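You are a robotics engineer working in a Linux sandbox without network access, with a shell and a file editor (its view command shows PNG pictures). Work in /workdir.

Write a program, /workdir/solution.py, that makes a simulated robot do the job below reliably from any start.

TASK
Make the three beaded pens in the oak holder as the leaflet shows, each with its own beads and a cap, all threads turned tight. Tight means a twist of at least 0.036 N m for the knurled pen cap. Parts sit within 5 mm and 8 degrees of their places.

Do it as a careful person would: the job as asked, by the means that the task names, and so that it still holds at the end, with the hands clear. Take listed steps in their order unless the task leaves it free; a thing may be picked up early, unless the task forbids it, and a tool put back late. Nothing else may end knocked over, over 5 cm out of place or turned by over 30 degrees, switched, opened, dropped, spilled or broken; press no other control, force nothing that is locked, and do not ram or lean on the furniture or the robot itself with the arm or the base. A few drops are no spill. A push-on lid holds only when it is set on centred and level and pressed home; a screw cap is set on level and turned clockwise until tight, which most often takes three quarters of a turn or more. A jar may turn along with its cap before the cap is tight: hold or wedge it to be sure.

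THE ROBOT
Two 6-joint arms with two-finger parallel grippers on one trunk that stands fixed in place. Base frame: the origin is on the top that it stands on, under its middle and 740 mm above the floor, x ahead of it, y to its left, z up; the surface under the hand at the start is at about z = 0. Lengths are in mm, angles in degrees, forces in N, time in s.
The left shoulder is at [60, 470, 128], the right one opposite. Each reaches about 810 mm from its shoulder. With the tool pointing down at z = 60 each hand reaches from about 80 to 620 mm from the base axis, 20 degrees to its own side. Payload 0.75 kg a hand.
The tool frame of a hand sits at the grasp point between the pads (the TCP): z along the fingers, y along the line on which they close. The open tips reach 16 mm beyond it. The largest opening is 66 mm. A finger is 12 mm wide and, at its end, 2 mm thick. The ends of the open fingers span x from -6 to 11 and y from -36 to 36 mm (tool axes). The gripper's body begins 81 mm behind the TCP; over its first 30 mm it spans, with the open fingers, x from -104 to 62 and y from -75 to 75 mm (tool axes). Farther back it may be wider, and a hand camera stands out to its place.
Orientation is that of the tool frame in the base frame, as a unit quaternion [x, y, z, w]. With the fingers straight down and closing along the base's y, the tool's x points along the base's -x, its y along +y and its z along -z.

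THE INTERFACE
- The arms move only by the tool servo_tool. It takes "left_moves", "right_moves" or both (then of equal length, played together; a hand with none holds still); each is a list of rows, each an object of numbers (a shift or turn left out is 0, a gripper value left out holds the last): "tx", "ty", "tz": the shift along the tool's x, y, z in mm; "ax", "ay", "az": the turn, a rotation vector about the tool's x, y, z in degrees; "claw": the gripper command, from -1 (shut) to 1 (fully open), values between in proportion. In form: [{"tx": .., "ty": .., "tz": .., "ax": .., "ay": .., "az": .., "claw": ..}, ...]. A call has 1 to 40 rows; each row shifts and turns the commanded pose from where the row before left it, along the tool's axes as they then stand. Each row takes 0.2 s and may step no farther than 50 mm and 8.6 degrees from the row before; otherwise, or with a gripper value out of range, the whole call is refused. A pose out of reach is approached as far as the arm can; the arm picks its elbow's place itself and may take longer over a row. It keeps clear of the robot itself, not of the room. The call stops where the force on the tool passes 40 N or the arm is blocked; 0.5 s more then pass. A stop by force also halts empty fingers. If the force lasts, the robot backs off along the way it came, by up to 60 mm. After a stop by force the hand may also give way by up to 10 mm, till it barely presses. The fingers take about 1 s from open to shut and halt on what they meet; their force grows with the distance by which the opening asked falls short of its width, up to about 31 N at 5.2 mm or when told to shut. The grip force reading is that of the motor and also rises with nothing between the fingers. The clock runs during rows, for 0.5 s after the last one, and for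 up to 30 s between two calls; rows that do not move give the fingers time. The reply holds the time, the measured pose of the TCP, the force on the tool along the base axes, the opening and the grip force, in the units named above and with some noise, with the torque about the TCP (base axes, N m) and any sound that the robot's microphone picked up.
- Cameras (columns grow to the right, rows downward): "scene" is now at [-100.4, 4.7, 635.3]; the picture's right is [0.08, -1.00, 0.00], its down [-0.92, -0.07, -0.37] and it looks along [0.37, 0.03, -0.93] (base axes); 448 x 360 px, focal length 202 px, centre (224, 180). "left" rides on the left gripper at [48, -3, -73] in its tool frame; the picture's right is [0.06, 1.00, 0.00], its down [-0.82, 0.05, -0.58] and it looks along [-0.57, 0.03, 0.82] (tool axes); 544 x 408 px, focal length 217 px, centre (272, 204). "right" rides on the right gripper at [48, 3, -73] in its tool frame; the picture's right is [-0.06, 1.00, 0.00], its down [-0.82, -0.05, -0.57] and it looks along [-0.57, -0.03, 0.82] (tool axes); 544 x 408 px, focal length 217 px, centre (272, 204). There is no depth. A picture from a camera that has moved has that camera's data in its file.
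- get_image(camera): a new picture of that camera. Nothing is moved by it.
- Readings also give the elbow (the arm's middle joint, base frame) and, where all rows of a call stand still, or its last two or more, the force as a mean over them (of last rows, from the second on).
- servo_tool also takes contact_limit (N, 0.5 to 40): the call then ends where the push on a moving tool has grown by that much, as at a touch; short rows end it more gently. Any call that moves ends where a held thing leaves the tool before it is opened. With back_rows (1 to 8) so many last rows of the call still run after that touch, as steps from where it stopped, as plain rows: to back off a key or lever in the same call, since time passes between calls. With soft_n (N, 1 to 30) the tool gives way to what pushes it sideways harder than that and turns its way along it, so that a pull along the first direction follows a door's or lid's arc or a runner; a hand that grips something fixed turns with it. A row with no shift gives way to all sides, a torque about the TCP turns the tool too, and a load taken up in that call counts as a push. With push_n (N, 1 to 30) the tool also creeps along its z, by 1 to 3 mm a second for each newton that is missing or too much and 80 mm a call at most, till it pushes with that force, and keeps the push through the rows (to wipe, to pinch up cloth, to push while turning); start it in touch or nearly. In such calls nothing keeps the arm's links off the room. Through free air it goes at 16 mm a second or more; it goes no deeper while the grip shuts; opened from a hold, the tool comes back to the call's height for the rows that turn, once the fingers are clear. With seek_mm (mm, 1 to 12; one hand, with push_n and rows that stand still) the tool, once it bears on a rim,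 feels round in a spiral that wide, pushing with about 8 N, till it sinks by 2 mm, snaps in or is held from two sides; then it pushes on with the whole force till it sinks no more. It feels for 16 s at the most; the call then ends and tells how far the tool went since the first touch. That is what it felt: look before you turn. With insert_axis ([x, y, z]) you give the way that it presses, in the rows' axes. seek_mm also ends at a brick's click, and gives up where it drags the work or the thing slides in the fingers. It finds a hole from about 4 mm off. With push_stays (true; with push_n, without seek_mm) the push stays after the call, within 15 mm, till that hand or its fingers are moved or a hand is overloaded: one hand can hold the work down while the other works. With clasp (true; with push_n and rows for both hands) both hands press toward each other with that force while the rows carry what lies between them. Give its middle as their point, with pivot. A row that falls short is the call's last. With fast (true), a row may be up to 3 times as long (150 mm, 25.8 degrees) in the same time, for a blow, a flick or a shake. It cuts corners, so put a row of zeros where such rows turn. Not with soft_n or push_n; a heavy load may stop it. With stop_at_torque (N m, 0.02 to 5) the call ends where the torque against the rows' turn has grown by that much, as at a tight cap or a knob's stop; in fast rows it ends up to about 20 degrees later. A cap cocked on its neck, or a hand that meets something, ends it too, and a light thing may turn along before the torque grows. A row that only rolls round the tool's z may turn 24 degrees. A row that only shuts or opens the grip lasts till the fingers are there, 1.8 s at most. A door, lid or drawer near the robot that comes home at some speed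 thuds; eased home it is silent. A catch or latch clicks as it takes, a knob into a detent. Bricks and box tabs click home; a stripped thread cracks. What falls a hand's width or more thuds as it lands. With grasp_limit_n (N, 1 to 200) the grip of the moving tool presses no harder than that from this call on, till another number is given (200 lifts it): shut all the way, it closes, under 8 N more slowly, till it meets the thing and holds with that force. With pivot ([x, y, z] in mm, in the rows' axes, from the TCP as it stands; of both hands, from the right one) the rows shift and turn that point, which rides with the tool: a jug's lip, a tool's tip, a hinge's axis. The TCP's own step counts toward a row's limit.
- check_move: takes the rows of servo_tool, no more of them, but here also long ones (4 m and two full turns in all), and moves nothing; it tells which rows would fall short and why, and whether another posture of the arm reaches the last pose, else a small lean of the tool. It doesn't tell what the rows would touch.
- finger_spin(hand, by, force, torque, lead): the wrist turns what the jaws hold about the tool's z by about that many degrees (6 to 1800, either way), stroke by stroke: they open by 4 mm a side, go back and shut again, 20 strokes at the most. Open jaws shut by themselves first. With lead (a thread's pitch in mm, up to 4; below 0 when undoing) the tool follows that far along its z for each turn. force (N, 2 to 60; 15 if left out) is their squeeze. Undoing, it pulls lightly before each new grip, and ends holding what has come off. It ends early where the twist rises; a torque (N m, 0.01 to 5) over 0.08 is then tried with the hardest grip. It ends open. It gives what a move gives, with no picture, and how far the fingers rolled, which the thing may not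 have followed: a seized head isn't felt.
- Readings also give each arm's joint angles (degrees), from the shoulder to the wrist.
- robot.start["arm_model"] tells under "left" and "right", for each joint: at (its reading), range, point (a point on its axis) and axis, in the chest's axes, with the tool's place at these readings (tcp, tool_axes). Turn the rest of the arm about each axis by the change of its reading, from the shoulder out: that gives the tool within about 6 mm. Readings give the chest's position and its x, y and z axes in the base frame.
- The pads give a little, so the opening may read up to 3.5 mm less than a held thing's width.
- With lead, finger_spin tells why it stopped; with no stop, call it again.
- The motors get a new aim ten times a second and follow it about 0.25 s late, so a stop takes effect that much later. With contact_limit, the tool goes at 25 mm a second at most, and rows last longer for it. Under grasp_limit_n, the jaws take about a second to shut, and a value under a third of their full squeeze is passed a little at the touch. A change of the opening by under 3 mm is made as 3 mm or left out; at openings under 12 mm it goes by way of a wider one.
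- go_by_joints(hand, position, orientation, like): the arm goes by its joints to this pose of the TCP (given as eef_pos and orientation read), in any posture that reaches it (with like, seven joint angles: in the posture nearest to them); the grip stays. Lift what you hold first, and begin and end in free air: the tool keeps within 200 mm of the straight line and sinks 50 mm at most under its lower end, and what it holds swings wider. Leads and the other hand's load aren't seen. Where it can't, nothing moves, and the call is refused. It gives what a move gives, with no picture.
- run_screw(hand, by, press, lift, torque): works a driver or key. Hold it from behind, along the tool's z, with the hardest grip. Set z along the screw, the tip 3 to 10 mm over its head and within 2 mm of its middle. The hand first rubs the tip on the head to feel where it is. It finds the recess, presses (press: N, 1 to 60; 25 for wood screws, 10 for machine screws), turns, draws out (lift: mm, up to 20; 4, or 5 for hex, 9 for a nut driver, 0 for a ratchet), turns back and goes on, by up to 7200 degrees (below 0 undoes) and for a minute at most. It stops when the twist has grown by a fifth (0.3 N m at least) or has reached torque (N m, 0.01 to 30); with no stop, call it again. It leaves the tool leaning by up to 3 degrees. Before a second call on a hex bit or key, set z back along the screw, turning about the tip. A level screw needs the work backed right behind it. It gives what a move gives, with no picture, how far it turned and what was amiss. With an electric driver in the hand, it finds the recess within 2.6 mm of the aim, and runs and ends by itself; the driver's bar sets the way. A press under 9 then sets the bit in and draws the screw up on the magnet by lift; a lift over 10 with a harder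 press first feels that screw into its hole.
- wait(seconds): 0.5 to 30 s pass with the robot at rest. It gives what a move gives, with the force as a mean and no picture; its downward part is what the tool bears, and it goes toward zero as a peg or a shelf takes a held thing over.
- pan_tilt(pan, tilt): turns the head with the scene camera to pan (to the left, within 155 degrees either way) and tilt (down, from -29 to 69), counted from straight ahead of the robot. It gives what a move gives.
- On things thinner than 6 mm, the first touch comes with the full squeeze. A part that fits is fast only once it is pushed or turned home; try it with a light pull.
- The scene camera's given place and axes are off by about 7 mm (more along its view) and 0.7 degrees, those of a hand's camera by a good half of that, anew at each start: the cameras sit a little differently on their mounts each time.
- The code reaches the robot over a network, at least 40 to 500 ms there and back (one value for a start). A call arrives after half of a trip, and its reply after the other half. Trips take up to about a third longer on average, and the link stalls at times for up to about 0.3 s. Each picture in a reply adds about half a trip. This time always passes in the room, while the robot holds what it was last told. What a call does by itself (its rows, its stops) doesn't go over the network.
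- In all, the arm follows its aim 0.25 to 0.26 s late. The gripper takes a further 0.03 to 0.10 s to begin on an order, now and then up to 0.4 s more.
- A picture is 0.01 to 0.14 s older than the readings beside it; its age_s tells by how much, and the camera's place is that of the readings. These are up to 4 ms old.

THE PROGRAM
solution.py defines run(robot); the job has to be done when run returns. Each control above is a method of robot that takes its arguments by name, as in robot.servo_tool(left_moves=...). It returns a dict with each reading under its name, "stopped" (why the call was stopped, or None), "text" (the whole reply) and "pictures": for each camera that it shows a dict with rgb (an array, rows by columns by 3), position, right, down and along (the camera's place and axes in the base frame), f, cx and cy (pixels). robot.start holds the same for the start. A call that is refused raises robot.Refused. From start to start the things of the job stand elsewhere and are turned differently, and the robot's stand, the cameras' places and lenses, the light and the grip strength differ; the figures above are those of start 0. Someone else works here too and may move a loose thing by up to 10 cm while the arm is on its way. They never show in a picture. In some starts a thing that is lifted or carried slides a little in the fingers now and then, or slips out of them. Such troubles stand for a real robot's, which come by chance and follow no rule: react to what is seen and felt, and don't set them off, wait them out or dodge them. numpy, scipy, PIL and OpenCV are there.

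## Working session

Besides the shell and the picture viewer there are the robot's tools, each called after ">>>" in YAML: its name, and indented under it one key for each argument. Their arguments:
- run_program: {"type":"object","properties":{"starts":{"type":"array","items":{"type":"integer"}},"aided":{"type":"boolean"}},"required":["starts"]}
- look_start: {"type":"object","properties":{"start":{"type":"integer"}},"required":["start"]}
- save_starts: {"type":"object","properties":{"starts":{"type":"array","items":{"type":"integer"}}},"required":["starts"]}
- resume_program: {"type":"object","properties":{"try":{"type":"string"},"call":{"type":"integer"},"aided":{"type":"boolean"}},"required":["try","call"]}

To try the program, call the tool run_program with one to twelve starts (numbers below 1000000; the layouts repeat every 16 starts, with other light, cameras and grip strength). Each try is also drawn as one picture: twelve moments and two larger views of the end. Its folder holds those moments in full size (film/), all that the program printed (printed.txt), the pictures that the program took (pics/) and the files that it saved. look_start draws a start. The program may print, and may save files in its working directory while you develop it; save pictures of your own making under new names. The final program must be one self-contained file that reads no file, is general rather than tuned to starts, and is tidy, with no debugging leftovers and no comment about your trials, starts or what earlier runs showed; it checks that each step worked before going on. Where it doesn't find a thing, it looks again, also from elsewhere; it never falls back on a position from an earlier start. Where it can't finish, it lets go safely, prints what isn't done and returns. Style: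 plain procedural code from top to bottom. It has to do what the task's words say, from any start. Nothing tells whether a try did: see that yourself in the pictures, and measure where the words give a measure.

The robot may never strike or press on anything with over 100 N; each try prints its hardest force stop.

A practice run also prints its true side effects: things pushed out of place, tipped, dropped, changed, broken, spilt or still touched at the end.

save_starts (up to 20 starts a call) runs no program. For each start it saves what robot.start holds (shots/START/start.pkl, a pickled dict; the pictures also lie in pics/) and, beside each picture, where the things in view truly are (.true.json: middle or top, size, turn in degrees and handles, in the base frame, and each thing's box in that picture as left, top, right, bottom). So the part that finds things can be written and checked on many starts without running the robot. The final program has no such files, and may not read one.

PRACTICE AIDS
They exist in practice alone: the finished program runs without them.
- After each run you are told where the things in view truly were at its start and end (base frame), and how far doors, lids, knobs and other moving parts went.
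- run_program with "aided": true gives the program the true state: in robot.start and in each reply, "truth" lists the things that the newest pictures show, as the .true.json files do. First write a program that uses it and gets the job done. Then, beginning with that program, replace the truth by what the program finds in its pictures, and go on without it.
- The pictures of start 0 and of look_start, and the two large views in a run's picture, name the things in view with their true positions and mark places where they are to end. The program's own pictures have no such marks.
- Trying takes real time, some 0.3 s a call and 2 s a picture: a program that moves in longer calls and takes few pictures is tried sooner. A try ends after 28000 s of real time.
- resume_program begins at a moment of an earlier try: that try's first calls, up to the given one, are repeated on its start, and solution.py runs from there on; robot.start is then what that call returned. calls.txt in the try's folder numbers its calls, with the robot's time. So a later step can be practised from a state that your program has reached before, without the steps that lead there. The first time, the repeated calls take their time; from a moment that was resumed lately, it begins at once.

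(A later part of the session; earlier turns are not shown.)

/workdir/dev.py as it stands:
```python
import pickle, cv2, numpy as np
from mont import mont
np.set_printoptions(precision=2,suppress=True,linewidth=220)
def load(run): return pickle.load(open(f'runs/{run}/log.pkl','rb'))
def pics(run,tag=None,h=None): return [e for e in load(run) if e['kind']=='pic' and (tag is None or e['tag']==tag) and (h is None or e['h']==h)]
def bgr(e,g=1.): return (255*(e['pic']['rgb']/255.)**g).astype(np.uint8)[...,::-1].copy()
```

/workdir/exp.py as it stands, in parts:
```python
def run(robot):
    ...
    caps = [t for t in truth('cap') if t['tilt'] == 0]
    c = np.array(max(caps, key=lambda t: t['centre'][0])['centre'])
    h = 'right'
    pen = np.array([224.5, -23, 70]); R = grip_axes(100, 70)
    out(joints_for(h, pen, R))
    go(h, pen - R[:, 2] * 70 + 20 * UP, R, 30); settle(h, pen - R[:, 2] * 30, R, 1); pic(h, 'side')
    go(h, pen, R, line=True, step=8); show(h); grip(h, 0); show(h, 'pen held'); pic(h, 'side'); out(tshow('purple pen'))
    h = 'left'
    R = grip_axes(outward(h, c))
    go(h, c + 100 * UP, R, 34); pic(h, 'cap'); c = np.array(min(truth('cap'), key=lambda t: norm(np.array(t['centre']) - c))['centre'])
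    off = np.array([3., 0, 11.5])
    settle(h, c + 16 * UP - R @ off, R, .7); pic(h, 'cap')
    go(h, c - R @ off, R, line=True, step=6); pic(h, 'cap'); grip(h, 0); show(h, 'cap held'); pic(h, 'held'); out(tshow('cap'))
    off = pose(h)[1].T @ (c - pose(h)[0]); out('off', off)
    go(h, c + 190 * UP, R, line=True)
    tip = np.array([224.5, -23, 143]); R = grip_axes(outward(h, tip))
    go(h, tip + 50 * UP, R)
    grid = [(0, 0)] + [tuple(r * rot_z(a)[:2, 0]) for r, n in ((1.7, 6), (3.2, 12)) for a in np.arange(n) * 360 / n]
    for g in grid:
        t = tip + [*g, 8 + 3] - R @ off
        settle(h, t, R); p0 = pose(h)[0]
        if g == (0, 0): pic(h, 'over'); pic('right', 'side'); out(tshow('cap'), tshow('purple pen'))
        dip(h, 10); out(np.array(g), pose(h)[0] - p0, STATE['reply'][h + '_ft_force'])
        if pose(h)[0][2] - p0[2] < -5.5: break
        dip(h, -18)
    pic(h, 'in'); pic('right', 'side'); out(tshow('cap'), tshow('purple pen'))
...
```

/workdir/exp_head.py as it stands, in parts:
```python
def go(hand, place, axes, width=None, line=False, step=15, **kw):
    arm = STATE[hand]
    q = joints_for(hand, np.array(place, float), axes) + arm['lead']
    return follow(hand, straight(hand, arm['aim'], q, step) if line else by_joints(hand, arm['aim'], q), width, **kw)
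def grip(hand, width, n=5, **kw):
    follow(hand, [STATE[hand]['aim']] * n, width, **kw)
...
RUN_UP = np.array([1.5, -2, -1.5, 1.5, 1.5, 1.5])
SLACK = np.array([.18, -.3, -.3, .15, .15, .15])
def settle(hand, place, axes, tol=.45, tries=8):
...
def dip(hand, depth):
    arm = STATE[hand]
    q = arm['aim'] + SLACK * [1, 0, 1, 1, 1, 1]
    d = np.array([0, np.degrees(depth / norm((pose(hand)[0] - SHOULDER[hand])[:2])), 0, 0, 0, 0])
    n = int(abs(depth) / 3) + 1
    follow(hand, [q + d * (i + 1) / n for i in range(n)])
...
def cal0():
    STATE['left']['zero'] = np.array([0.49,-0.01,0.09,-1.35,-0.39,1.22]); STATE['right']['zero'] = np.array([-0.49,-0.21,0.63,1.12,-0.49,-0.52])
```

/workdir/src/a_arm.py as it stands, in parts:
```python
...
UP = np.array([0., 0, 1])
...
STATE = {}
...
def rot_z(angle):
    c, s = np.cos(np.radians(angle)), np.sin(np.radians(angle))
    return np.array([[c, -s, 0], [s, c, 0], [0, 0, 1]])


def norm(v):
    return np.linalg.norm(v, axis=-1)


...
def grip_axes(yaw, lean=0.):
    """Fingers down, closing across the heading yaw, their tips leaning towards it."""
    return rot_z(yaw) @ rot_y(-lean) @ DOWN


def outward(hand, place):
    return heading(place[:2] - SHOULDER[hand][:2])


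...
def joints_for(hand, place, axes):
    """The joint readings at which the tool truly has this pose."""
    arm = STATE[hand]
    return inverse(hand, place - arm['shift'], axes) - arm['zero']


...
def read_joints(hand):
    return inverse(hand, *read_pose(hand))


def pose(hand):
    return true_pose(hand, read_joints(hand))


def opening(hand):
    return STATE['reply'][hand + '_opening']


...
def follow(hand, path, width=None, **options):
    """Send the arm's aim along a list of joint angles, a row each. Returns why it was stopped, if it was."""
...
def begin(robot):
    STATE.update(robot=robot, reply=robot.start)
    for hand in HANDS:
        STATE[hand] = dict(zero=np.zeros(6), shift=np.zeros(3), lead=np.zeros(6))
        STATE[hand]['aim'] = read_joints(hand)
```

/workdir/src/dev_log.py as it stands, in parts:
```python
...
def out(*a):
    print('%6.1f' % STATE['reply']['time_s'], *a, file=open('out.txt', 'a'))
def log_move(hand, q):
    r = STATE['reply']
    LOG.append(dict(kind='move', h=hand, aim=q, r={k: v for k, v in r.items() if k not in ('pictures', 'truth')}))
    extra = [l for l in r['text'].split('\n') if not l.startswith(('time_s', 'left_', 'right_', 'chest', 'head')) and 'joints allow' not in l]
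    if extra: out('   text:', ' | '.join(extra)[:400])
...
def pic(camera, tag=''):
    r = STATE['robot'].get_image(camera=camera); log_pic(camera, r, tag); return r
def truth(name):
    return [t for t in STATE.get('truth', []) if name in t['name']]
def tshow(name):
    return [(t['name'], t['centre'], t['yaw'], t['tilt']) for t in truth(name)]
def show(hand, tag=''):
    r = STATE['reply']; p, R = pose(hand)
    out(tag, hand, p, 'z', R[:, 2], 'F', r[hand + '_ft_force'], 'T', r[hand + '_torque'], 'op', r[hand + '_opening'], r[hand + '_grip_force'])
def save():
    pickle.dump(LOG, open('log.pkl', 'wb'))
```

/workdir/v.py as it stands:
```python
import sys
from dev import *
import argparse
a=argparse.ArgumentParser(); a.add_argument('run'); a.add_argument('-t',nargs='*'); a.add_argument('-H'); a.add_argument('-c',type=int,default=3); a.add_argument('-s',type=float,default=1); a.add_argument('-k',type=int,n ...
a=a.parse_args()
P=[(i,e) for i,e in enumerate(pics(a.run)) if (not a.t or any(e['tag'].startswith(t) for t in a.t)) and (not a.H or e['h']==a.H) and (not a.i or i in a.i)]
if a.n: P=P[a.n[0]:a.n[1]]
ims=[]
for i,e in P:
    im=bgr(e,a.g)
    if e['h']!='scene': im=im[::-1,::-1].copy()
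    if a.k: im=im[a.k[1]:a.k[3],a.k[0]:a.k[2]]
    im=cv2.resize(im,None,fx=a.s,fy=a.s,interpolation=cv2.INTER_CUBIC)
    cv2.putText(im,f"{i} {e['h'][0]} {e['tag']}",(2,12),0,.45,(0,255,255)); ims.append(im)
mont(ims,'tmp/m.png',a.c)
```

View /workdir/tmp/m.png

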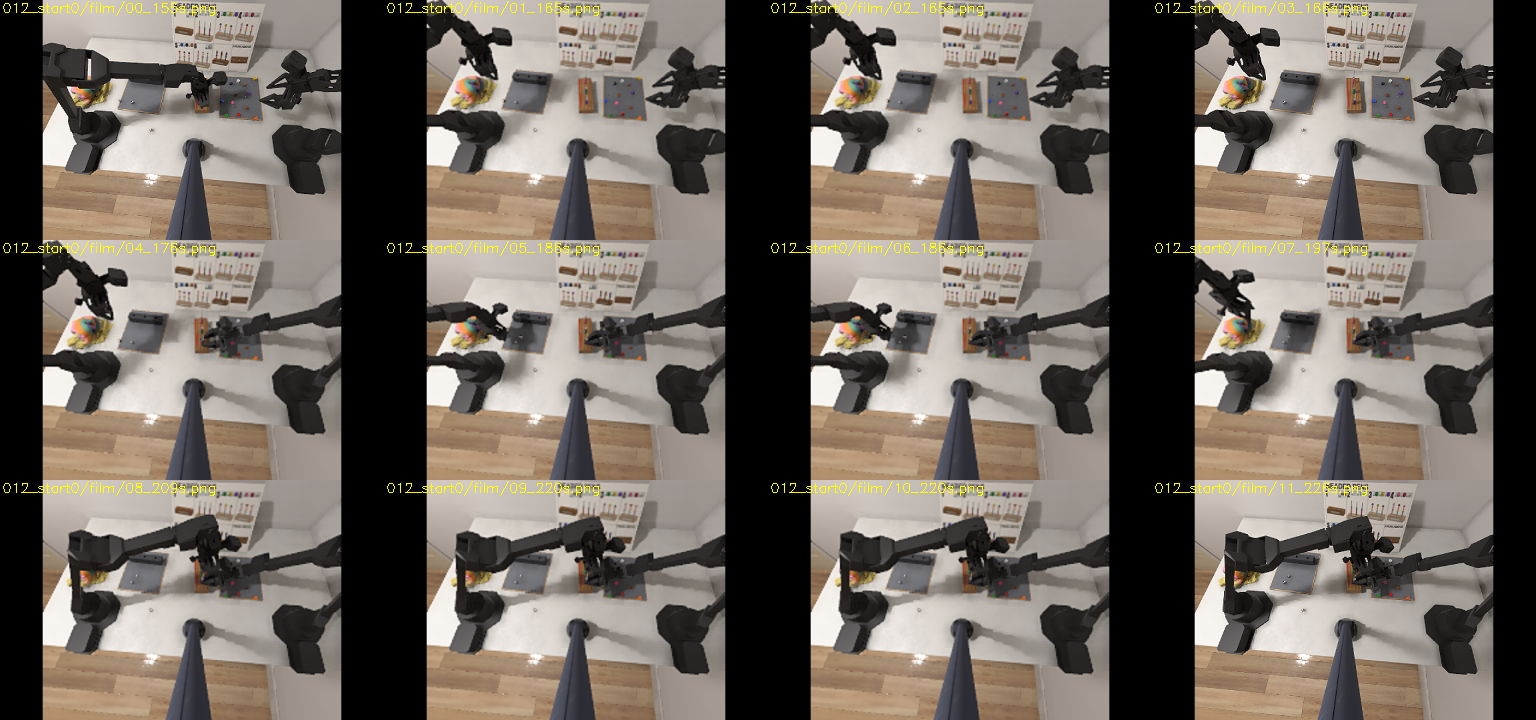

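```bash
cd /workdir && python3 - <<'E'
s=open('exp.py').read()
old=s[s.index("    R = grip_axes(outward(h, c))"):s.index("    off = pose(h)[1].T")]
new='''    off = np.array([3., 0, 11.5])
    for k in range(3):
        R = grip_axes(outward(h, c))
        go(h, c + 100 * UP, R, 34); pic(h, 'cap'); c = np.array(min(truth('cap'), key=lambda t: norm(np.array(t['centre']) - c))['centre'])
        settle(h, c + 16 * UP - R @ off, R, .7); pic(h, 'cap')
        if any(norm(np.array(t['centre']) - c) < 2 for t in truth('cap')): break
    go(h, c - R @ off, R, line=True, step=6); pic(h, 'cap'); grip(h, 0); show(h, 'cap held'); pic(h, 'held'); out(tshow('cap'))
'''
s=s.replace(old,new)
open('exp.py','w').write(s)
E
cat src/a_arm.py src/dev_log.py exp_head.py exp.py > solution.py
```

```text
(no output)
```

>>> resume_program:
  try: "009_start0"
  call: 90
  aided: true

```text
start 0: the program ran to its end; ended at 230 s after 47 calls; force stops 0; side effects: bp pen purple is still touched; bp cap2 is still touched; picture: runs/013_start0/film.png
truly, at the start (base frame, mm): oak pen holder middle [284.0, -17.0, 23.0], turned -175.0 degrees; pink pen blank middle [363.0, 225.0, 82.0], turned -94.0 degrees; purple round bead middle [323.0, -270.0, 16.0], turned 143.0 degrees; white cube bead middle [396.0, -215.0, 16.0], turned -116.0 degrees; orange faceted bead middle [182.0, -293.0, 16.0], turned 152.0 degrees; teal pen blank middle [370.0, 345.0, 82.0], turned -94.0 degrees; yellow cube bead middle [422.0, -310.0, 16.0], turned -155.0 degrees; black round bead middle [377.0, -176.0, 16.0], turned -142.0 degrees; purple pen blank middle [367.0, 285.0, 82.0], turned -94.0 degrees; pink round bead middle [258.0, -182.0, 16.0], turned 67.0 degrees; blue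 cube bead middle [264.0, -127.0, 16.0], turned 49.0 degrees; brown round bead middle [305.0, -196.0, 16.0], turned -90.0 degrees; bead board middle [305.0, -224.0, 7.0], turned -90.0 degrees; brown round bead middle [375.0, -252.0, 16.0], turned -90.0 degrees; brown round bead middle [235.0, -251.0, 16.0], turned -90.0 degrees; pen blank board middle [307.0, 289.0, 23.0], turned -94.0 degrees
truly, at the end (base frame, mm): oak pen holder middle [285.0, -17.0, 23.0], turned -175.0 degrees; pink pen blank middle [344.0, -12.0, 74.0], turned -161.0 degrees; orange faceted bead middle [182.0, -293.0, 16.0], turned 152.0 degrees; teal pen blank middle [285.0, -17.0, 74.0], turned -160.0 degrees; purple pen blank middle [225.0, -23.0, 74.0], turned -171.0 degrees; blue cube bead middle [264.0, -127.0, 16.0], turned 49.0 degrees; knurled pen cap middle [225.0, -24.0, 148.0], turned 123.0 degrees; bead board middle [305.0, -224.0, 7.0], turned -90.0 degrees; beaded pen leaflet middle [563.0, -59.0, 133.0], turned -88.0 degrees; pen blank board middle [302.0, 293.0, 23.0], turned -93.0 degrees
```

```bash
cd /workdir && cut -c1-250 runs/013_start0/out.txt | tail -n +7; python3 v.py 013_start0 -c 4 -s 2 -k 172 40 372 320 -n 7 30
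```

```text
 178.3 [('purple pen blank', [224.0, -23.0, 74.0], -169.0, 0)]
 187.8 settle 3 [ 1.39 -2.43  2.24] [ 0.23 -0.29 -0.18]
 192.8 settle 1 [ 0.07  0.31 -0.66] [ 0.07  0.31 -0.66]
 198.1 cap held left [220.16 333.37  25.57] z [ 0. -0. -1.] F [1.1, -2.3, 0.5] T [0.05, 0.08, 0.11] op 12.9 30.9
 198.1 [('knurled pen cap', [256.0, 320.0, 16.0], -178.0, 0), ('knurled pen cap', [218.0, 333.0, 16.0], 172.0, 0)]
 198.1 off [ 1.89 -1.17  9.56]
 221.9 settle 8 [ 2.06 -0.7  -3.43] [-0.64 -0.31  2.81]
 221.9 [('knurled pen cap', [225.0, -23.0, 156.0], 124.0, 0)] [('purple pen blank', [225.0, -22.0, 74.0], -171.0, 1)]
 225.0 [0 0] [ 0.09  0.01 -9.43] [-5.0, 14.1, -0.4]
 225.0 [('knurled pen cap', [225.0, -23.0, 148.0], 123.0, 0)] [('purple pen blank', [225.0, -23.0, 74.0], -171.0, 0)]
 227.7 [ 0.19 -0.29 -9.43] [-1.6, 5.3, 4.8]
 229.0 [-0.02 -1.   -9.64] [-4.4, 14.0, 3.3]
 229.0 [('knurled pen cap', [225.0, -24.0, 148.0], 123.0, 0)] [('purple pen blank', [225.0, -23.0, 74.0], -171.0, 1)]
```

View /workdir/tmp/m.png

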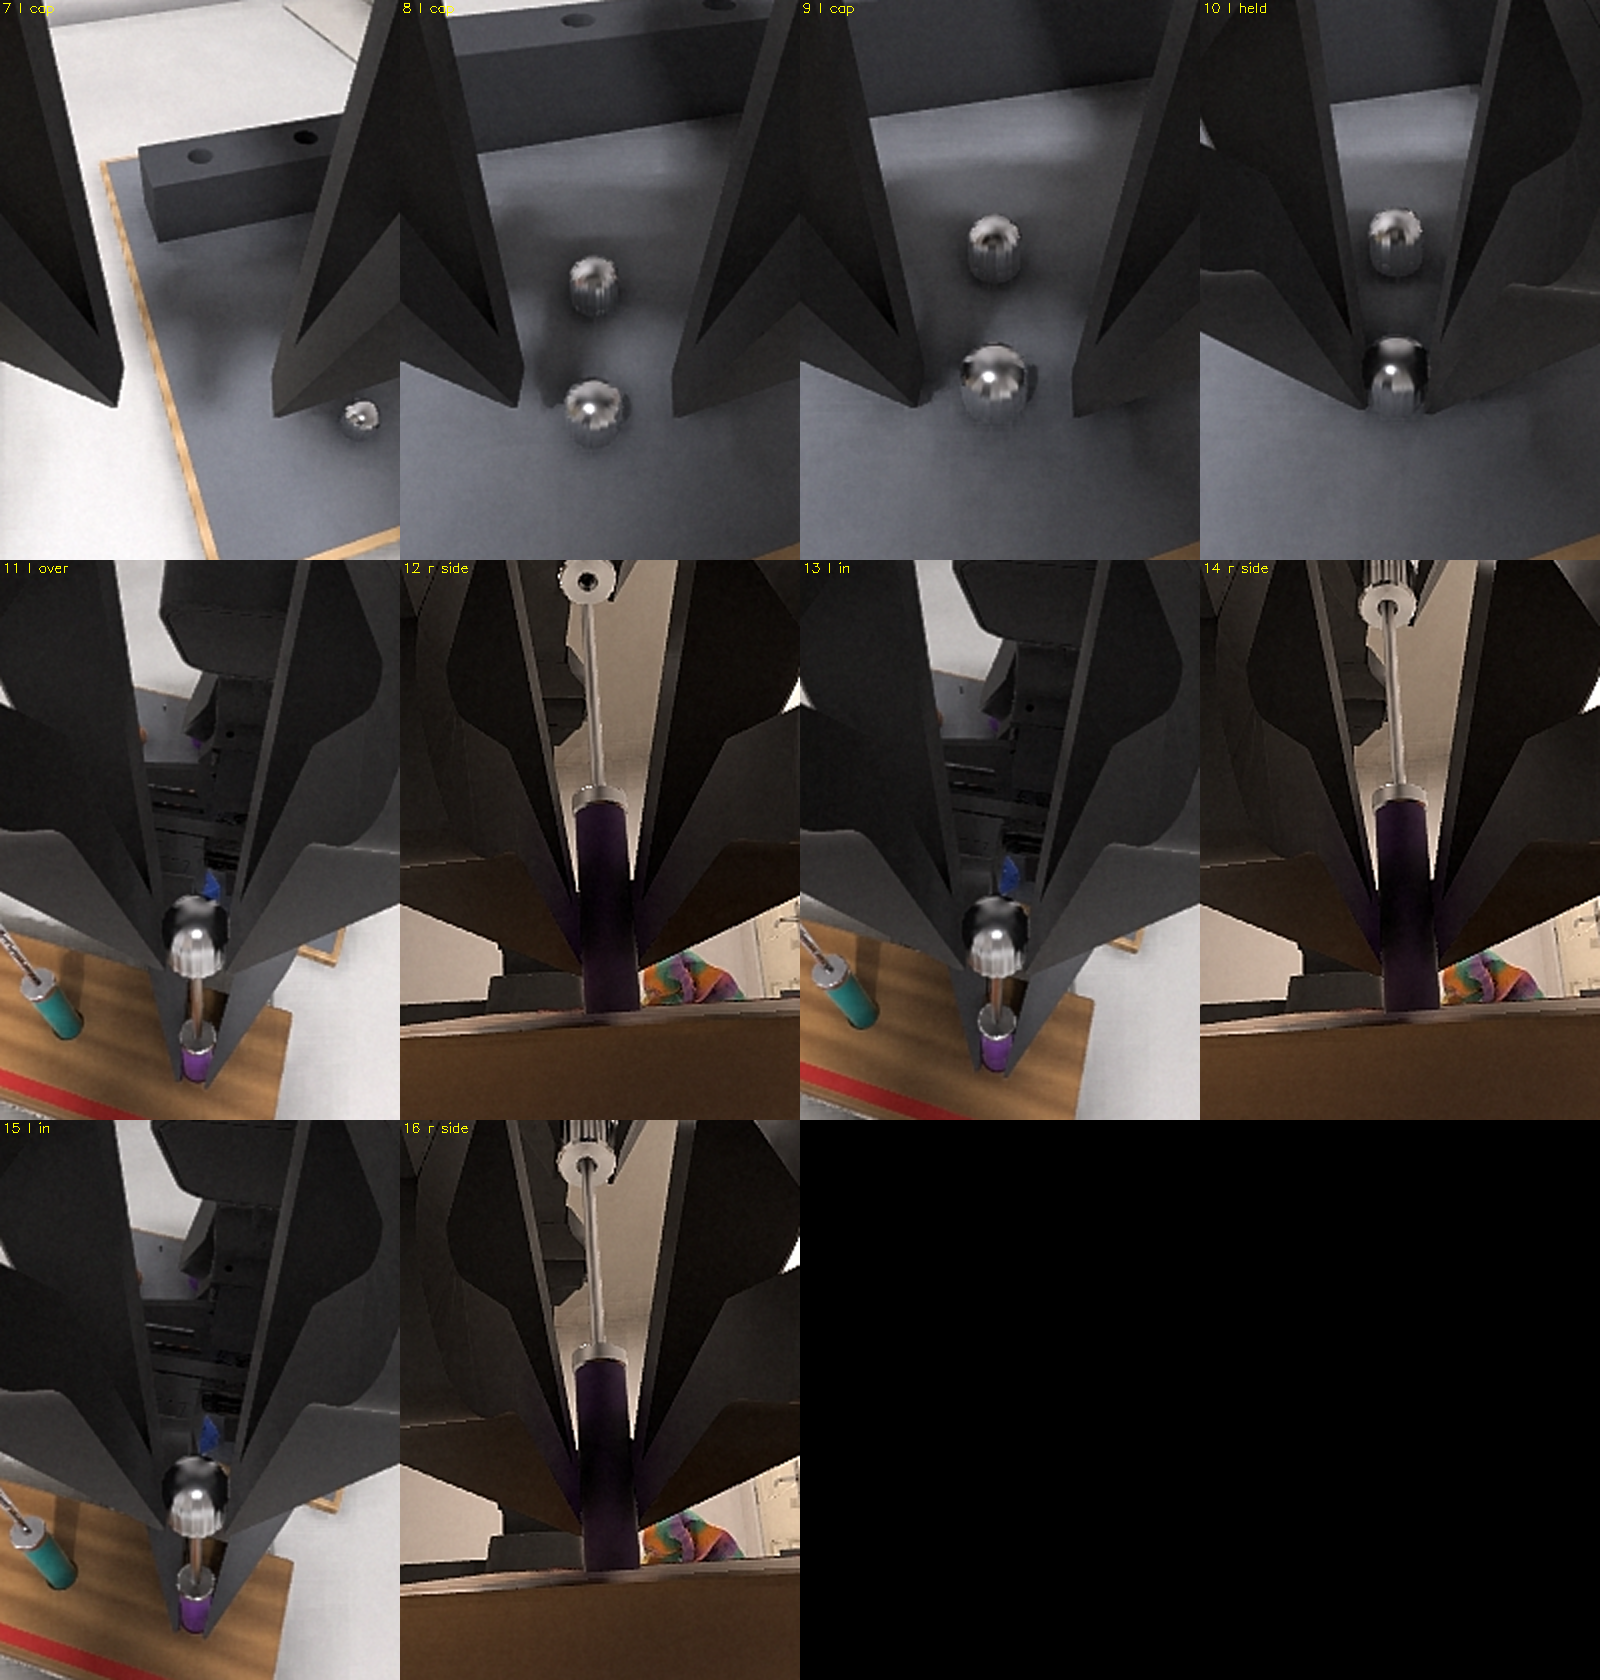

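```bash
cd /workdir && tail -6 runs/013_start0/calls.txt; cat > exp.py <<'E'
def run(robot):
    begin(robot); cal0()
    h = 'left'
    def look(tag):
        r = pic('right', tag); out(tag, [t for t in tshow('cap') if t[1][2] > 100], tshow('purple pen'), pose(h)[0], STATE['reply']['left_torque'], STATE['reply']['right_torque'])
    look('start')
    for k in range(10):
        STATE['reply'] = robot.finger_spin(hand=h, by=120, force=12, torque=.05, lead=1); log_move(h, None)
        look('spin')
    for t in (.08, .15, .3):
        STATE['reply'] = robot.finger_spin(hand=h, by=120, force=30, torque=t, lead=1); log_move(h, None)
        look('hard')
    out(truth('cap')[0])
    save()
E
cat src/a_arm.py src/dev_log.py exp_head.py exp.py > solution.py
```

```text
132 225.4 s get_image
133 226.1 s get_image
134 227.7 s servo_tool
135 229.0 s servo_tool
136 229.4 s get_image
137 230.0 s get_image
```

>>> resume_program:
  try: "013_start0"
  call: 135
  aided: true

```text
start 0: the program ran to its end; ended at 286 s after 27 calls; force stops 0; side effects: bp pen purple is still touched; picture: runs/014_start0/film.png
truly, at the start (base frame, mm): oak pen holder middle [284.0, -17.0, 23.0], turned -175.0 degrees; pink pen blank middle [363.0, 225.0, 82.0], turned -94.0 degrees; purple round bead middle [323.0, -270.0, 16.0], turned 143.0 degrees; white cube bead middle [396.0, -215.0, 16.0], turned -116.0 degrees; orange faceted bead middle [182.0, -293.0, 16.0], turned 152.0 degrees; teal pen blank middle [370.0, 345.0, 82.0], turned -94.0 degrees; yellow cube bead middle [422.0, -310.0, 16.0], turned -155.0 degrees; black round bead middle [377.0, -176.0, 16.0], turned -142.0 degrees; purple pen blank middle [367.0, 285.0, 82.0], turned -94.0 degrees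; pink round bead middle [258.0, -182.0, 16.0], turned 67.0 degrees; blue cube bead middle [264.0, -127.0, 16.0], turned 49.0 degrees; brown round bead middle [305.0, -196.0, 16.0], turned -90.0 degrees; bead board middle [305.0, -224.0, 7.0], turned -90.0 degrees; brown round bead middle [375.0, -252.0, 16.0], turned -90.0 degrees; brown round bead middle [235.0, -251.0, 16.0], turned -90.0 degrees; pen blank board middle [307.0, 289.0, 23.0], turned -94.0 degrees
truly, at the end (base frame, mm): oak pen holder middle [285.0, -17.0, 23.0], turned -175.0 degrees; pink pen blank middle [344.0, -12.0, 74.0], turned -161.0 degrees; orange faceted bead middle [182.0, -293.0, 16.0], turned 152.0 degrees; teal pen blank middle [285.0, -17.0, 74.0], turned -160.0 degrees; yellow cube bead middle [422.0, -310.0, 16.0], turned -155.0 degrees; purple pen blank middle [225.0, -23.0, 74.0], turned -173.0 degrees; pink round bead middle [258.0, -182.0, 16.0], turned 67.0 degrees; blue cube bead middle [264.0, -127.0, 16.0], turned 49.0 degrees; knurled pen cap middle [230.0, -46.0, 52.0], turned -170.0 degrees; brown round bead middle [305.0, -196.0, 16.0], turned -90.0 degrees; bead board middle [305.0, -224.0, 7.0], turned -90.0 degrees; brown round bead middle [375.0, -252.0, 16.0], turned -90.0 degrees; beaded pen leaflet middle [563.0, -59.0, 133.0], turned -88.0 degrees; pen blank board middle [302.0, 293.0, 23.0], turned -93.0 degrees
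```

```bash
cd /workdir && sed 's/knurled pen //; s/ pen blank//' runs/014_start0/out.txt | cut -c1-330
```

```text
 229.2 start [('cap', [226.0, -24.0, 151.0], 123.0, 1)] [('purple', [225.0, -22.0, 74.0], -172.0, 1)] [227.04 -26.34 162.63] [0.03, -0.15, 0.07] [0.01, -0.06, -0.08]
 247.4    text: heard: thud | fingers rolled: 0.0 | strokes: 1 | stopped: the grip shut on nothing
 247.4 spin [] [('purple', [225.0, -22.0, 74.0], -172.0, 1)] [226.21 -27.06 161.59] [-0.11, -0.12, 0.06] [0.02, -0.03, -0.03]
 250.5    text: fingers rolled: 0.0 | strokes: 0 | stopped: the jaws are shut, and hold nothing
 250.5 spin [] [('purple', [225.0, -22.0, 74.0], -172.0, 1)] [226.21 -26.67 161.79] [-0.12, 0.01, 0.01] [0.05, -0.05, -0.02]
 253.6    text: fingers rolled: 0.0 | strokes: 0 | stopped: the jaws are shut, and hold nothing
 253.6 spin [] [('purple', [225.0, -22.0, 74.0], -172.0, 1)] [226.41 -26.67 161.99] [-0.09, 0.03, 0.02] [0.08, -0.02, -0.03]
 256.8    text: fingers rolled: 0.0 | strokes: 0 | stopped: the jaws are shut, and hold nothing
 256.8 spin [] [('purple', [225.0, -22.0, 74.0], -172.0, 1)] [226.31 -26.87 162.31] [-0.09, 0.05, 0.01] [0.08, -0.04, -0.02]
 259.9    text: fingers rolled: 0.0 | strokes: 0 | stopped: the jaws are shut, and hold nothing
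 259.9 spin [] [('purple', [225.0, -22.0, 74.0], -172.0, 1)] [226.41 -26.87 162.41] [-0.11, 0.03, 0.04] [0.04, -0.01, -0.02]
 263.0    text: fingers rolled: 0.0 | strokes: 0 | stopped: the jaws are shut, and hold nothing
 263.0 spin [] [('purple', [225.0, -23.0, 74.0], -172.0, 1)] [226.4  -26.97 162.51] [-0.09, 0.02, 0.0] [0.01, -0.06, 0.02]
 266.1    text: fingers rolled: 0.0 | strokes: 0 | stopped: the jaws are shut, and hold nothing
 266.1 spin [] [('purple', [225.0, -23.0, 74.0], -172.0, 1)] [226.5  -26.97 162.61] [-0.06, 0.02, 0.02] [0.04, -0.03, -0.02]
 269.2    text: fingers rolled: 0.0 | strokes: 0 | stopped: the jaws are shut, and hold nothing
 269.2 spin [] [('purple', [225.0, -23.0, 74.0], -172.0, 1)] [226.5  -26.97 162.61] [-0.11, 0.0, 0.03] [0.08, -0.07, -0.03]
 272.3    text: fingers rolled: 0.0 | strokes: 0 | stopped: the jaws are shut, and hold nothing
 272.3 spin [] [('purple', [225.0, -23.0, 74.0], -173.0, 1)] [226.6  -26.97 162.71] [-0.01, 0.0, -0.02] [0.06, -0.01, -0.02]
 275.3    text: fingers rolled: 0.0 | strokes: 0 | stopped: the jaws are shut, and hold nothing
 275.3 spin [] [('purple', [225.0, -23.0, 74.0], -173.0, 1)] [226.6  -26.97 162.71] [-0.05, 0.03, -0.01] [0.04, -0.02, 0.01]
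 278.5    text: fingers rolled: 0.0 | strokes: 0 | stopped: the jaws are shut, and hold nothing
 278.5 hard [] [('purple', [225.0, -23.0, 74.0], -173.0, 1)] [226.6  -26.97 162.71] [-0.06, 0.01, 0.03] [0.02, -0.03, -0.02]
 281.6    text: fingers rolled: 0.0 | strokes: 0 | stopped: the jaws are shut, and hold nothing
 281.6 hard [] [('purple', [225.0, -23.0, 74.0], -173.0, 1)] [226.7  -26.97 162.71] [-0.02, 0.03, -0.02] [0.03, -0.03, -0.02]
 284.8    text: fingers rolled: 0.0 | strokes: 0 | stopped: the jaws are shut, and hold nothing
 284.8 hard [] [('purple', [225.0, -23.0, 74.0], -173.0, 1)] [226.7  -26.97 162.71] [-0.02, 0.05, 0.02] [0.03, -0.01, 0.03]
 284.8 {'name': 'cap', 'centre': [230.0, -46.0, 52.0], 'size': [14.0, 14.0, 16.0], 'yaw': -170.0, 'tilt': 90, 'foot_top_z': [42.0, 62.0]}
```

```bash
cd /workdir && sed -n '112,124p' runs/013_start0/calls.txt; cat > exp.py <<'E'
def run(robot):
    begin(robot); cal0()
    h = 'left'
    def look(tag):
        r = pic('right', tag); out(tag, [t for t in tshow('cap') if t[1][2] > 100], tshow('purple pen'), pose(h)[0], STATE['reply']['left_torque'], STATE['reply']['right_torque'])
    off = np.array([1.89, -1.17, 9.56])
    tip = np.array([224.5, -22.5, 143]); R = grip_axes(outward(h, tip))
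    go(h, tip + 50 * UP, R)
    grid = [(0, 0), (0, 0)] + [tuple(r * rot_z(a)[:2, 0]) for r, n in ((1.7, 6), (3.2, 12)) for a in np.arange(n) * 360 / n]
    for g in grid:
        t = tip + [*g, 8 + 3] - R @ off
        settle(h, t, R); p0 = pose(h)[0]; look('over')
        dip(h, 11); look('dip')
        if [t for t in tshow('cap') if 100 < t[1][2] < 149.5]: break
        dip(h, -18)
    for k in range(8):
        STATE['reply'] = robot.finger_spin(hand=h, by=150, force=12, torque=.05, lead=1); log_move(h, None)
        look('spin')
    for t in (.08, .15, .3):
        STATE['reply'] = robot.finger_spin(hand=h, by=120, force=30, torque=t, lead=1); log_move(h, None)
        look('hard')
    out(truth('cap')[0])
    save()
E
cat src/a_arm.py src/dev_log.py exp_head.py exp.py > solution.py
```

```text
112 190.3 s get_image
113 192.8 s servo_tool
114 193.3 s get_image
115 195.0 s servo_tool
116 195.5 s get_image
117 198.1 s servo_tool
118 198.5 s get_image
119 202.2 s servo_tool
120 206.1 s servo_tool
121 208.1 s servo_tool
122 210.0 s servo_tool
123 211.9 s servo_tool
124 214.1 s servo_tool
```

>>> resume_program:
  try: "013_start0"
  call: 119
  aided: true

```text
start 0: the program ran to its end; ended at 592 s after 63 calls; force stops 0; side effects: bp pen purple is still touched; bp cap2 is still touched; picture: runs/015_start0/film.png
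truly, at the start (base frame, mm): oak pen holder middle [284.0, -17.0, 23.0], turned -175.0 degrees; pink pen blank middle [363.0, 225.0, 82.0], turned -94.0 degrees; purple round bead middle [323.0, -270.0, 16.0], turned 143.0 degrees; white cube bead middle [396.0, -215.0, 16.0], turned -116.0 degrees; orange faceted bead middle [182.0, -293.0, 16.0], turned 152.0 degrees; teal pen blank middle [370.0, 345.0, 82.0], turned -94.0 degrees; yellow cube bead middle [422.0, -310.0, 16.0], turned -155.0 degrees; black round bead middle [377.0, -176.0, 16.0], turned -142.0 degrees; purple pen blank middle [367.0, 285.0, 82.0], turned -94.0 degrees; pink round bead middle [258.0, -182.0, 16.0], turned 67.0 degrees; blue cube bead middle [264.0, -127.0, 16.0], turned 49.0 degrees; brown round bead middle [305.0, -196.0, 16.0], turned -90.0 degrees; bead board middle [305.0, -224.0, 7.0], turned -90.0 degrees; brown round bead middle [375.0, -252.0, 16.0], turned -90.0 degrees; brown round bead middle [235.0, -251.0, 16.0], turned -90.0 degrees; pen blank board middle [307.0, 289.0, 23.0], turned -94.0 degrees
truly, at the end (base frame, mm): oak pen holder middle [285.0, -17.0, 23.0], turned -175.0 degrees; pink pen blank middle [344.0, -11.0, 74.0], turned -161.0 degrees; orange faceted bead middle [182.0, -293.0, 16.0], turned 152.0 degrees; teal pen blank middle [285.0, -17.0, 74.0], turned -160.0 degrees; yellow cube bead middle [422.0, -310.0, 16.0], turned -155.0 degrees; purple pen blank middle [224.0, -21.0, 74.0], turned -177.0 degrees; pink round bead middle [258.0, -182.0, 16.0], turned 67.0 degrees; blue cube bead middle [264.0, -127.0, 16.0], turned 49.0 degrees; knurled pen cap middle [224.0, -18.0, 148.0], turned -29.0 degrees; brown round bead middle [305.0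, -196.0, 16.0], turned -90.0 degrees; bead board middle [305.0, -224.0, 7.0], turned -90.0 degrees; brown round bead middle [375.0, -252.0, 16.0], turned -90.0 degrees; beaded pen leaflet middle [563.0, -59.0, 133.0], turned -88.0 degrees; pen blank board middle [302.0, 293.0, 23.0], turned -93.0 degrees
```

```bash
cd /workdir && sed 's/knurled pen //; s/ pen blank//' runs/015_start0/out.txt | cut -c1-300
```

```text
 219.7 settle 7 [-0.76 -3.05  7.88] [ 0.17  0.29 -0.64]
 219.7 over [('cap', [226.0, -22.0, 154.0], 124.0, 1)] [('purple', [225.0, -22.0, 74.0], -171.0, 1)] [226.38 -23.64 162.92] [0.06, 0.12, 0.11] [0.02, -0.01, -0.01]
 222.2 dip [('cap', [226.0, -23.0, 151.0], 124.0, 0)] [('purple', [225.0, -22.0, 74.0], -171.0, 1)] [226.67 -24.64 159.12] [0.03, -0.02, -0.03] [0.1, -0.02, 0.03]
 231.2 settle 3 [-0.82  0.39 -1.03] [-0.23  0.07  0.59]
 231.2 over [('cap', [226.0, -22.0, 154.0], 124.0, 1)] [('purple', [225.0, -22.0, 74.0], -172.0, 1)] [225.98 -23.85 164.15] [0.06, 0.13, 0.11] [0.01, -0.02, 0.0]
 233.5 dip [('cap', [226.0, -22.0, 151.0], 124.0, 1)] [('purple', [225.0, -22.0, 74.0], -172.0, 1)] [226.28 -24.05 159.44] [-0.07, -0.04, 0.01] [0.08, -0.02, 0.04]
 240.5 settle 2 [-0.52  0.58 -0.01] [ 0.07  0.38 -0.13]
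 240.5 over [('cap', [228.0, -22.0, 154.0], 123.0, 1)] [('purple', [225.0, -22.0, 74.0], -172.0, 1)] [227.98 -23.54 163.43] [0.08, 0.09, 0.1] [-0.02, -0.03, 0.01]
 242.8 dip [('cap', [228.0, -22.0, 151.0], 123.0, 0)] [('purple', [225.0, -22.0, 74.0], -172.0, 1)] [227.98 -23.54 159.42] [0.2, 0.03, 0.04] [0.07, 0.07, -0.01]
 261.6 settle 8 [-0.46  1.12  0.87] [-0.07 -0.19 -1.72]
 261.6 over [('cap', [227.0, -21.0, 153.0], 123.0, 1)] [('purple', [225.0, -22.0, 74.0], -172.0, 1)] [226.99 -22.64 161.84] [-0.09, 0.03, 0.09] [0.02, -0.01, 0.01]
 263.9 dip [('cap', [227.0, -21.0, 151.0], 123.0, 1)] [('purple', [225.0, -22.0, 74.0], -173.0, 1)] [227.19 -22.84 159.44] [-0.05, -0.06, 0.01] [0.06, -0.06, 0.04]
 269.1 settle 1 [ 0.03 -0.39  0.57] [ 0.03 -0.39  0.57]
 269.1 over [('cap', [225.0, -21.0, 154.0], 124.0, 1)] [('purple', [225.0, -22.0, 74.0], -173.0, 1)] [225.39 -22.84 164.13] [-0.04, 0.06, 0.08] [-0.04, -0.02, -0.01]
 271.6 dip [('cap', [225.0, -21.0, 148.0], 123.0, 1)] [('purple', [225.0, -22.0, 74.0], -172.0, 1)] [224.98 -23.33 156.91] [-0.05, -0.07, 0.03] [0.13, 0.07, 0.07]
 285.7    text: fingers rolled: 19.0 | strokes: 2 | stopped: the twist at the wrist rose to the torque asked for
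 285.7 spin [('cap', [225.0, -22.0, 148.0], 103.0, 0)] [('purple', [225.0, -22.0, 74.0], -173.0, 0)] [223.68 -23.53 156.58] [0.07, 0.11, -0.11] [-0.01, 0.0, 0.0]
 301.7    text: fingers rolled: 27.0 | strokes: 2 | stopped: the twist at the wrist rose to the torque asked for
 301.7 spin [('cap', [225.0, -22.0, 148.0], 75.0, 0)] [('purple', [225.0, -22.0, 74.0], -173.0, 0)] [223.89 -22.33 154.69] [0.06, 0.12, -0.02] [0.12, 0.05, 0.04]
 322.8    text: fingers rolled: 16.0 | strokes: 2 | stopped: the twist at the wrist rose to the torque asked for
 322.8 spin [('cap', [224.0, -22.0, 148.0], 57.0, 0)] [('purple', [225.0, -22.0, 74.0], -174.0, 0)] [224.2  -21.43 152.21] [-0.08, 0.06, 0.06] [-0.02, 0.01, -0.01]
 350.8    text: fingers rolled: 1.0 | strokes: 2 | stopped: the twist at the wrist rose to the torque asked for
 350.8 spin [('cap', [224.0, -20.0, 148.0], 55.0, 1)] [('purple', [225.0, -22.0, 74.0], -175.0, 1)] [224.7  -20.74 152.75] [0.09, 0.11, 0.13] [0.01, 0.01, -0.08]
 378.4    text: fingers rolled: 0.0 | strokes: 2 | stopped: the twist at the wrist rose to the torque asked for
 378.4 spin [('cap', [224.0, -19.0, 148.0], 54.0, 2)] [('purple', [225.0, -21.0, 74.0], -175.0, 2)] [224.31 -20.05 150.19] [0.08, 0.11, 0.04] [0.04, 0.04, -0.04]
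 414.3    text: fingers rolled: 2.0 | strokes: 3 | stopped: the twist at the wrist rose to the torque asked for
 414.3 spin [('cap', [224.0, -20.0, 148.0], 53.0, 1)] [('purple', [225.0, -21.0, 74.0], -175.0, 1)] [223.42 -18.97 154.24] [0.02, 0.09, 0.09] [-0.02, 0.02, -0.04]
 460.6    text: fingers rolled: 2.0 | strokes: 3 | stopped: the twist at the wrist rose to the torque asked for
 460.6 spin [('cap', [224.0, -20.0, 148.0], 48.0, 2)] [('purple', [224.0, -21.0, 74.0], -175.0, 2)] [222.52 -17.89 157.48] [-0.12, 0.05, 0.1] [0.02, -0.01, 0.0]
 490.2    text: fingers rolled: 17.0 | strokes: 2 | stopped: the twist at the wrist rose to the torque asked for
 490.2 spin [('cap', [223.0, -19.0, 148.0], 29.0, 2)] [('purple', [224.0, -21.0, 74.0], -176.0, 2)] [222.52 -18.89 156.48] [-0.12, 0.01, 0.07] [0.09, 0.03, -0.05]
 524.5    text: fingers rolled: 3.0 | strokes: 3 | stopped: the arm has no room for the strokes
 524.5 hard [('cap', [224.0, -20.0, 148.0], 26.0, 1)] [('purple', [225.0, -21.0, 74.0], -176.0, 1)] [222.33 -17.7  155.92] [0.01, 0.14, 0.11] [0.03, 0.0, -0.07]
 556.0    text: fingers rolled: 3.0 | strokes: 3 | stopped: the arm has no room for the strokes
 556.0 hard [('cap', [224.0, -19.0, 148.0], 24.0, 2)] [('purple', [225.0, -21.0, 74.0], -177.0, 2)] [221.24 -15.82 156.08] [-0.02, 0.15, 0.04] [0.04, 0.0, -0.08]
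 591.4    text: fingers rolled: 13.0 | strokes: 3 | stopped: the arm has no room for the strokes
 591.4 hard [('cap', [224.0, -18.0, 148.0], -29.0, 2)] [('purple', [224.0, -21.0, 74.0], -177.0, 2)] [222.52 -18.41 159.64] [-0.17, 0.07, 0.08] [0.02, 0.01, -0.06]
 591.4 {'name': 'cap', 'centre': [224.0, -18.0, 148.0], 'size': [14.0, 14.0, 16.0], 'yaw': -29.0, 'tilt': 2, 'foot_top_z': [140.0, 156.0]}
```

```bash
cd /workdir && cat > exp.py <<'E'
def run(robot):
    begin(robot); cal0()
    h = 'left'
    def look(tag):
        r = pic('right', tag); out(tag, [t[1:] for t in tshow('cap') if t[1][2] > 100], [t[1:] for t in tshow('purple pen')], pose(h)[0], STATE['reply']['left_torque'], STATE['reply']['right_torque'], STATE['reply']['left_grip_force'], opening(h))
    off = np.array([1.89, -1.17, 9.56])
    tip = np.array([223.7, -21.3, 143]); yaw = outward(h, tip); R = grip_axes(yaw)
    go(h, tip + 50 * UP, R)
    grid = [(0, 0), (0, 0)] + [tuple(r * rot_z(a)[:2, 0]) for r, n in ((1.5, 6), (3.2, 12)) for a in np.arange(n) * 360 / n]
    for g in grid:
        t = tip + [*g, 8 + 3] - R @ off
        settle(h, t, R); p0 = pose(h)[0]
        dip(h, 10); look('dip')
        if [t for t in tshow('cap') if 100 < t[1][2] < 149.5]: break
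        dip(h, -18)
    c = pose(h)[0] + pose(h)[1] @ off
    out('c', c)
    off = np.array([2, 0, 9.5])
    def stroke(a, b, width, **kw):
        n = int(abs(b - a) / 7) + 1
        path = [joints_for(h, c - grip_axes(yaw + s) @ off, grip_axes(yaw + s)) + STATE[h]['lead'] + SLACK for s in np.linspace(a, b, n + 1)[1:]]
        follow(h, path, width, **kw)
    stroke(0, -90, None); look('first')
    for k, f in enumerate([6] * 7 + [10] * 2 + [16] * 2 + [200] * 3):
        grip(h, 26, 3)
        cap = [t for t in truth('cap') if t['centre'][2] > 100]
        if not cap: break
        c[2] = cap[0]['centre'][2]
        stroke(-90, 90, None)
        grip(h, 0, 6, grasp_limit_n=f)
        stroke(90, -90, None); look('f %d' % f)
    save()
E
cat src/a_arm.py src/dev_log.py exp_head.py exp.py > solution.py
```

```text
(no output)
```

>>> resume_program:
  try: "013_start0"
  call: 119
  aided: true

```text
start 0: the program crashed; ended at 427 s after 67 calls; force stops 0; side effects: bp pen purple is still touched; picture: runs/016_start0/film.png
truly, at the start (base frame, mm): oak pen holder middle [284.0, -17.0, 23.0], turned -175.0 degrees; pink pen blank middle [363.0, 225.0, 82.0], turned -94.0 degrees; purple round bead middle [323.0, -270.0, 16.0], turned 143.0 degrees; white cube bead middle [396.0, -215.0, 16.0], turned -116.0 degrees; orange faceted bead middle [182.0, -293.0, 16.0], turned 152.0 degrees; teal pen blank middle [370.0, 345.0, 82.0], turned -94.0 degrees; yellow cube bead middle [422.0, -310.0, 16.0], turned -155.0 degrees; black round bead middle [377.0, -176.0, 16.0], turned -142.0 degrees; purple pen blank middle [367.0, 285.0, 82.0], turned -94.0 degrees; pink round bead middle [258.0, -182.0, 16.0], turned 67.0 degrees; blue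 cube bead middle [264.0, -127.0, 16.0], turned 49.0 degrees; brown round bead middle [305.0, -196.0, 16.0], turned -90.0 degrees; bead board middle [305.0, -224.0, 7.0], turned -90.0 degrees; brown round bead middle [375.0, -252.0, 16.0], turned -90.0 degrees; brown round bead middle [235.0, -251.0, 16.0], turned -90.0 degrees; pen blank board middle [307.0, 289.0, 23.0], turned -94.0 degrees
truly, at the end (base frame, mm): oak pen holder middle [285.0, -17.0, 24.0], turned -175.0 degrees; orange faceted bead middle [182.0, -293.0, 16.0], turned 152.0 degrees; teal pen blank middle [285.0, -19.0, 75.0], turned -161.0 degrees; purple pen blank middle [225.0, -26.0, 77.0], turned 178.0 degrees; knurled pen cap middle [256.0, 320.0, 16.0], turned -178.0 degrees; knurled pen cap middle [225.0, -30.0, 148.0], turned 113.0 degrees; bead board middle [305.0, -224.0, 7.0], turned -90.0 degrees; beaded pen leaflet middle [563.0, -59.0, 133.0], turned -88.0 degrees; pen blank board middle [302.0, 293.0, 23.0], turned -93.0 degrees
Traceback (most recent call last):
  File "solution.py", line 266, in run
    stroke(-90, 90, None)
    ~~~~~~^^^^^^^^^^^^^^^
  File "solution.py", line 259, in stroke
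    follow(h, path, width, **kw)
    ~~~~~~^^^^^^^^^^^^^^^^^^^^^^
  File "solution.py", line 139, in follow
    STATE['reply'] = STATE['robot'].servo_tool(**{hand + '_moves': rows[first:first + 40]}, **options)
                     ~~~~~~~~~~~~~~~~~~~~~~~~~^^^^^^^^^^^^^^^^^^^^^^^^^^^^^^^^^^^^^^^^^^^^^^^^^^^^^^^^
Refused: row 1 steps farther than a row can; nothing moved
```

```bash
cd /workdir && sed 's/knurled pen //; s/ pen blank//' runs/016_start0/out.txt | cut -c1-300
```

```text
 215.8 settle 5 [-0.15 -3.15  8.77] [-0.21 -0.01 -0.63]
 217.5 dip [([225.0, -21.0, 148.0], 123.0, 1)] [([225.0, -22.0, 74.0], -171.0, 1)] [224.79 -23.23 156.72] [-0.14, -0.05, 0.02] [0.1, 0.04, 0.01] 31.5 12.9
 217.5 c [223.18 -21.76 147.14]
 221.7 first [([225.0, -22.0, 148.0], 34.0, 0)] [([225.0, -23.0, 74.0], -171.0, 0)] [222.4  -22.22 156.72] [-0.14, 0.03, 0.1] [-0.18, 0.03, -0.1] 31.0 12.9
 239.8 f 6 [([225.0, -24.0, 148.0], -146.0, 1)] [([225.0, -23.0, 74.0], -172.0, 1)] [225.59 -22.52 154.73] [0.08, 0.12, 0.09] [0.12, 0.05, 0.02] 6.3 13.6
 258.7 f 6 [([225.0, -22.0, 148.0], 34.0, 0)] [([225.0, -22.0, 75.0], -173.0, 0)] [224.2  -21.92 153.01] [0.05, 0.1, 0.11] [-0.03, -0.01, -0.04] 3.4 13.6
 276.7 f 6 [([225.0, -24.0, 147.0], -148.0, 1)] [([225.0, -23.0, 74.0], -173.0, 1)] [225.09 -23.12 151.91] [0.13, 0.05, 0.08] [0.18, 0.03, 0.01] 4.6 13.6
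 295.3 f 6 [([225.0, -24.0, 147.0], 33.0, 1)] [([225.0, -22.0, 74.0], -173.0, 1)] [224.09 -23.42 150.82] [0.13, 0.07, 0.1] [0.0, -0.08, -0.03] 5.5 13.3
 313.4 f 6 [([225.0, -25.0, 147.0], -147.0, 2)] [([225.0, -23.0, 75.0], -174.0, 2)] [224.68 -24.12 151.2 ] [0.11, 0.07, 0.1] [0.04, 0.02, 0.1] 5.8 13.3
 331.4 f 6 [([225.0, -25.0, 146.0], 120.0, 2)] [([225.0, -22.0, 75.0], -174.0, 2)] [221.07 -25.42 150.  ] [-0.02, -0.08, 0.14] [0.0, 0.04, 0.01] 5.9 13.6
 350.2 f 6 [([224.0, -27.0, 146.0], 118.0, 3)] [([225.0, -23.0, 74.0], -177.0, 3)] [230.78 -24.34 151.46] [0.13, -0.01, 0.15] [0.05, -0.01, 0.01] 5.4 11.0
 367.9 f 10 [([226.0, -25.0, 146.0], 116.0, 2)] [([226.0, -23.0, 74.0], -179.0, 2)] [220.77 -26.22 150.09] [-0.08, -0.06, 0.12] [-0.07, 0.02, -0.03] 8.7 13.3
 387.9    text: stopped in row 26 (left hand): the held thing left the tool; the commanded pose is now the measured one
 387.9 f 10 [([223.0, -27.0, 146.0], 115.0, 3)] [([224.0, -24.0, 75.0], -180.0, 3)] [234.89 -22.34 151.09] [0.07, 0.13, -0.03] [0.12, 0.02, 0.07] 24.0 0.0
 405.9 f 16 [([223.0, -21.0, 148.0], 113.0, 1)] [([224.0, -22.0, 77.0], 178.0, 1)] [222.91 -20.47 143.73] [0.15, -0.04, 0.14] [0.23, 0.06, -0.04] 14.9 11.0
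 422.4    text: stopped in row 19 (left hand): the held thing left the tool; the commanded pose is now the measured one
 422.4 f 16 [([225.0, -31.0, 148.0], 113.0, 4)] [([225.0, -26.0, 77.0], 178.0, 4)] [229.04 -16.58 149.87] [-0.17, 0.06, -0.02] [-0.15, -0.07, -0.13] 23.9 0.0
```

```bash
cd /workdir
sed -i 's/SLACK = np.array(\[.18, -.3, -.3, .15, .15, .15\])/SLACK = np.array([.2, -.55, -.35, .15, .15, .15])/' exp_head.py
cat > exp.py <<'E'
def run(robot):
    begin(robot); cal0()
    h = 'left'
    def look(tag):
        r = pic('right', tag); out(tag, [t[1:] for t in tshow('cap') if t[1][2] > 100], [t[1:] for t in tshow('purple pen')], pose(h)[0], STATE['reply']['left_torque'][2], STATE['reply']['right_torque'][2], STATE['reply']['left_grip_force'], opening(h), 'lag %.2f' % (STATE[h]['aim'] - read_joints(h))[5])
    off = np.array([1.89, -1.17, 9.56])
    tip = np.array([223.7, -21.3, 143]); yaw = outward(h, tip); R = grip_axes(yaw)
    go(h, tip + 50 * UP, R)
    grid = [(0, 0), (0, 0)] + [tuple(r * rot_z(a)[:2, 0]) for r, n in ((1.5, 6), (3.2, 12)) for a in np.arange(n) * 360 / n]
    for g in grid:
        t = tip + [*g, 8 + 3] - R @ off
        settle(h, t, R); p0 = pose(h)[0]
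        dip(h, 10); look('dip')
        if [t for t in tshow('cap') if 100 < t[1][2] < 149.5]: break
        dip(h, -18)
    follow(h, [read_joints(h) + STATE[h]['lead'] + SLACK])
    def stroke(b, step=8, **kw):
        a = STATE[h]['aim'].copy(); n = int(abs(b - a[5]) / step) + 1
        return follow(h, [np.r_[a[:5], s] for s in np.linspace(a[5], b, n + 1)[1:]], None, **kw)
    end = -150
    stroke(end, stop_at_torque=.1); look('first')
    for k, f in enumerate([.1] * 5 + [.15, .2, .3, .5]):
        grip(h, 26, 2)
        stroke(-end, 23)
        grip(h, 0, 2)
        stroke(end, stop_at_torque=f); look('f %.2f' % f); out('q5', read_joints(h)[5])
    save()
E
cat src/a_arm.py src/dev_log.py exp_head.py exp.py > solution.py
```

```text
(no output)
```

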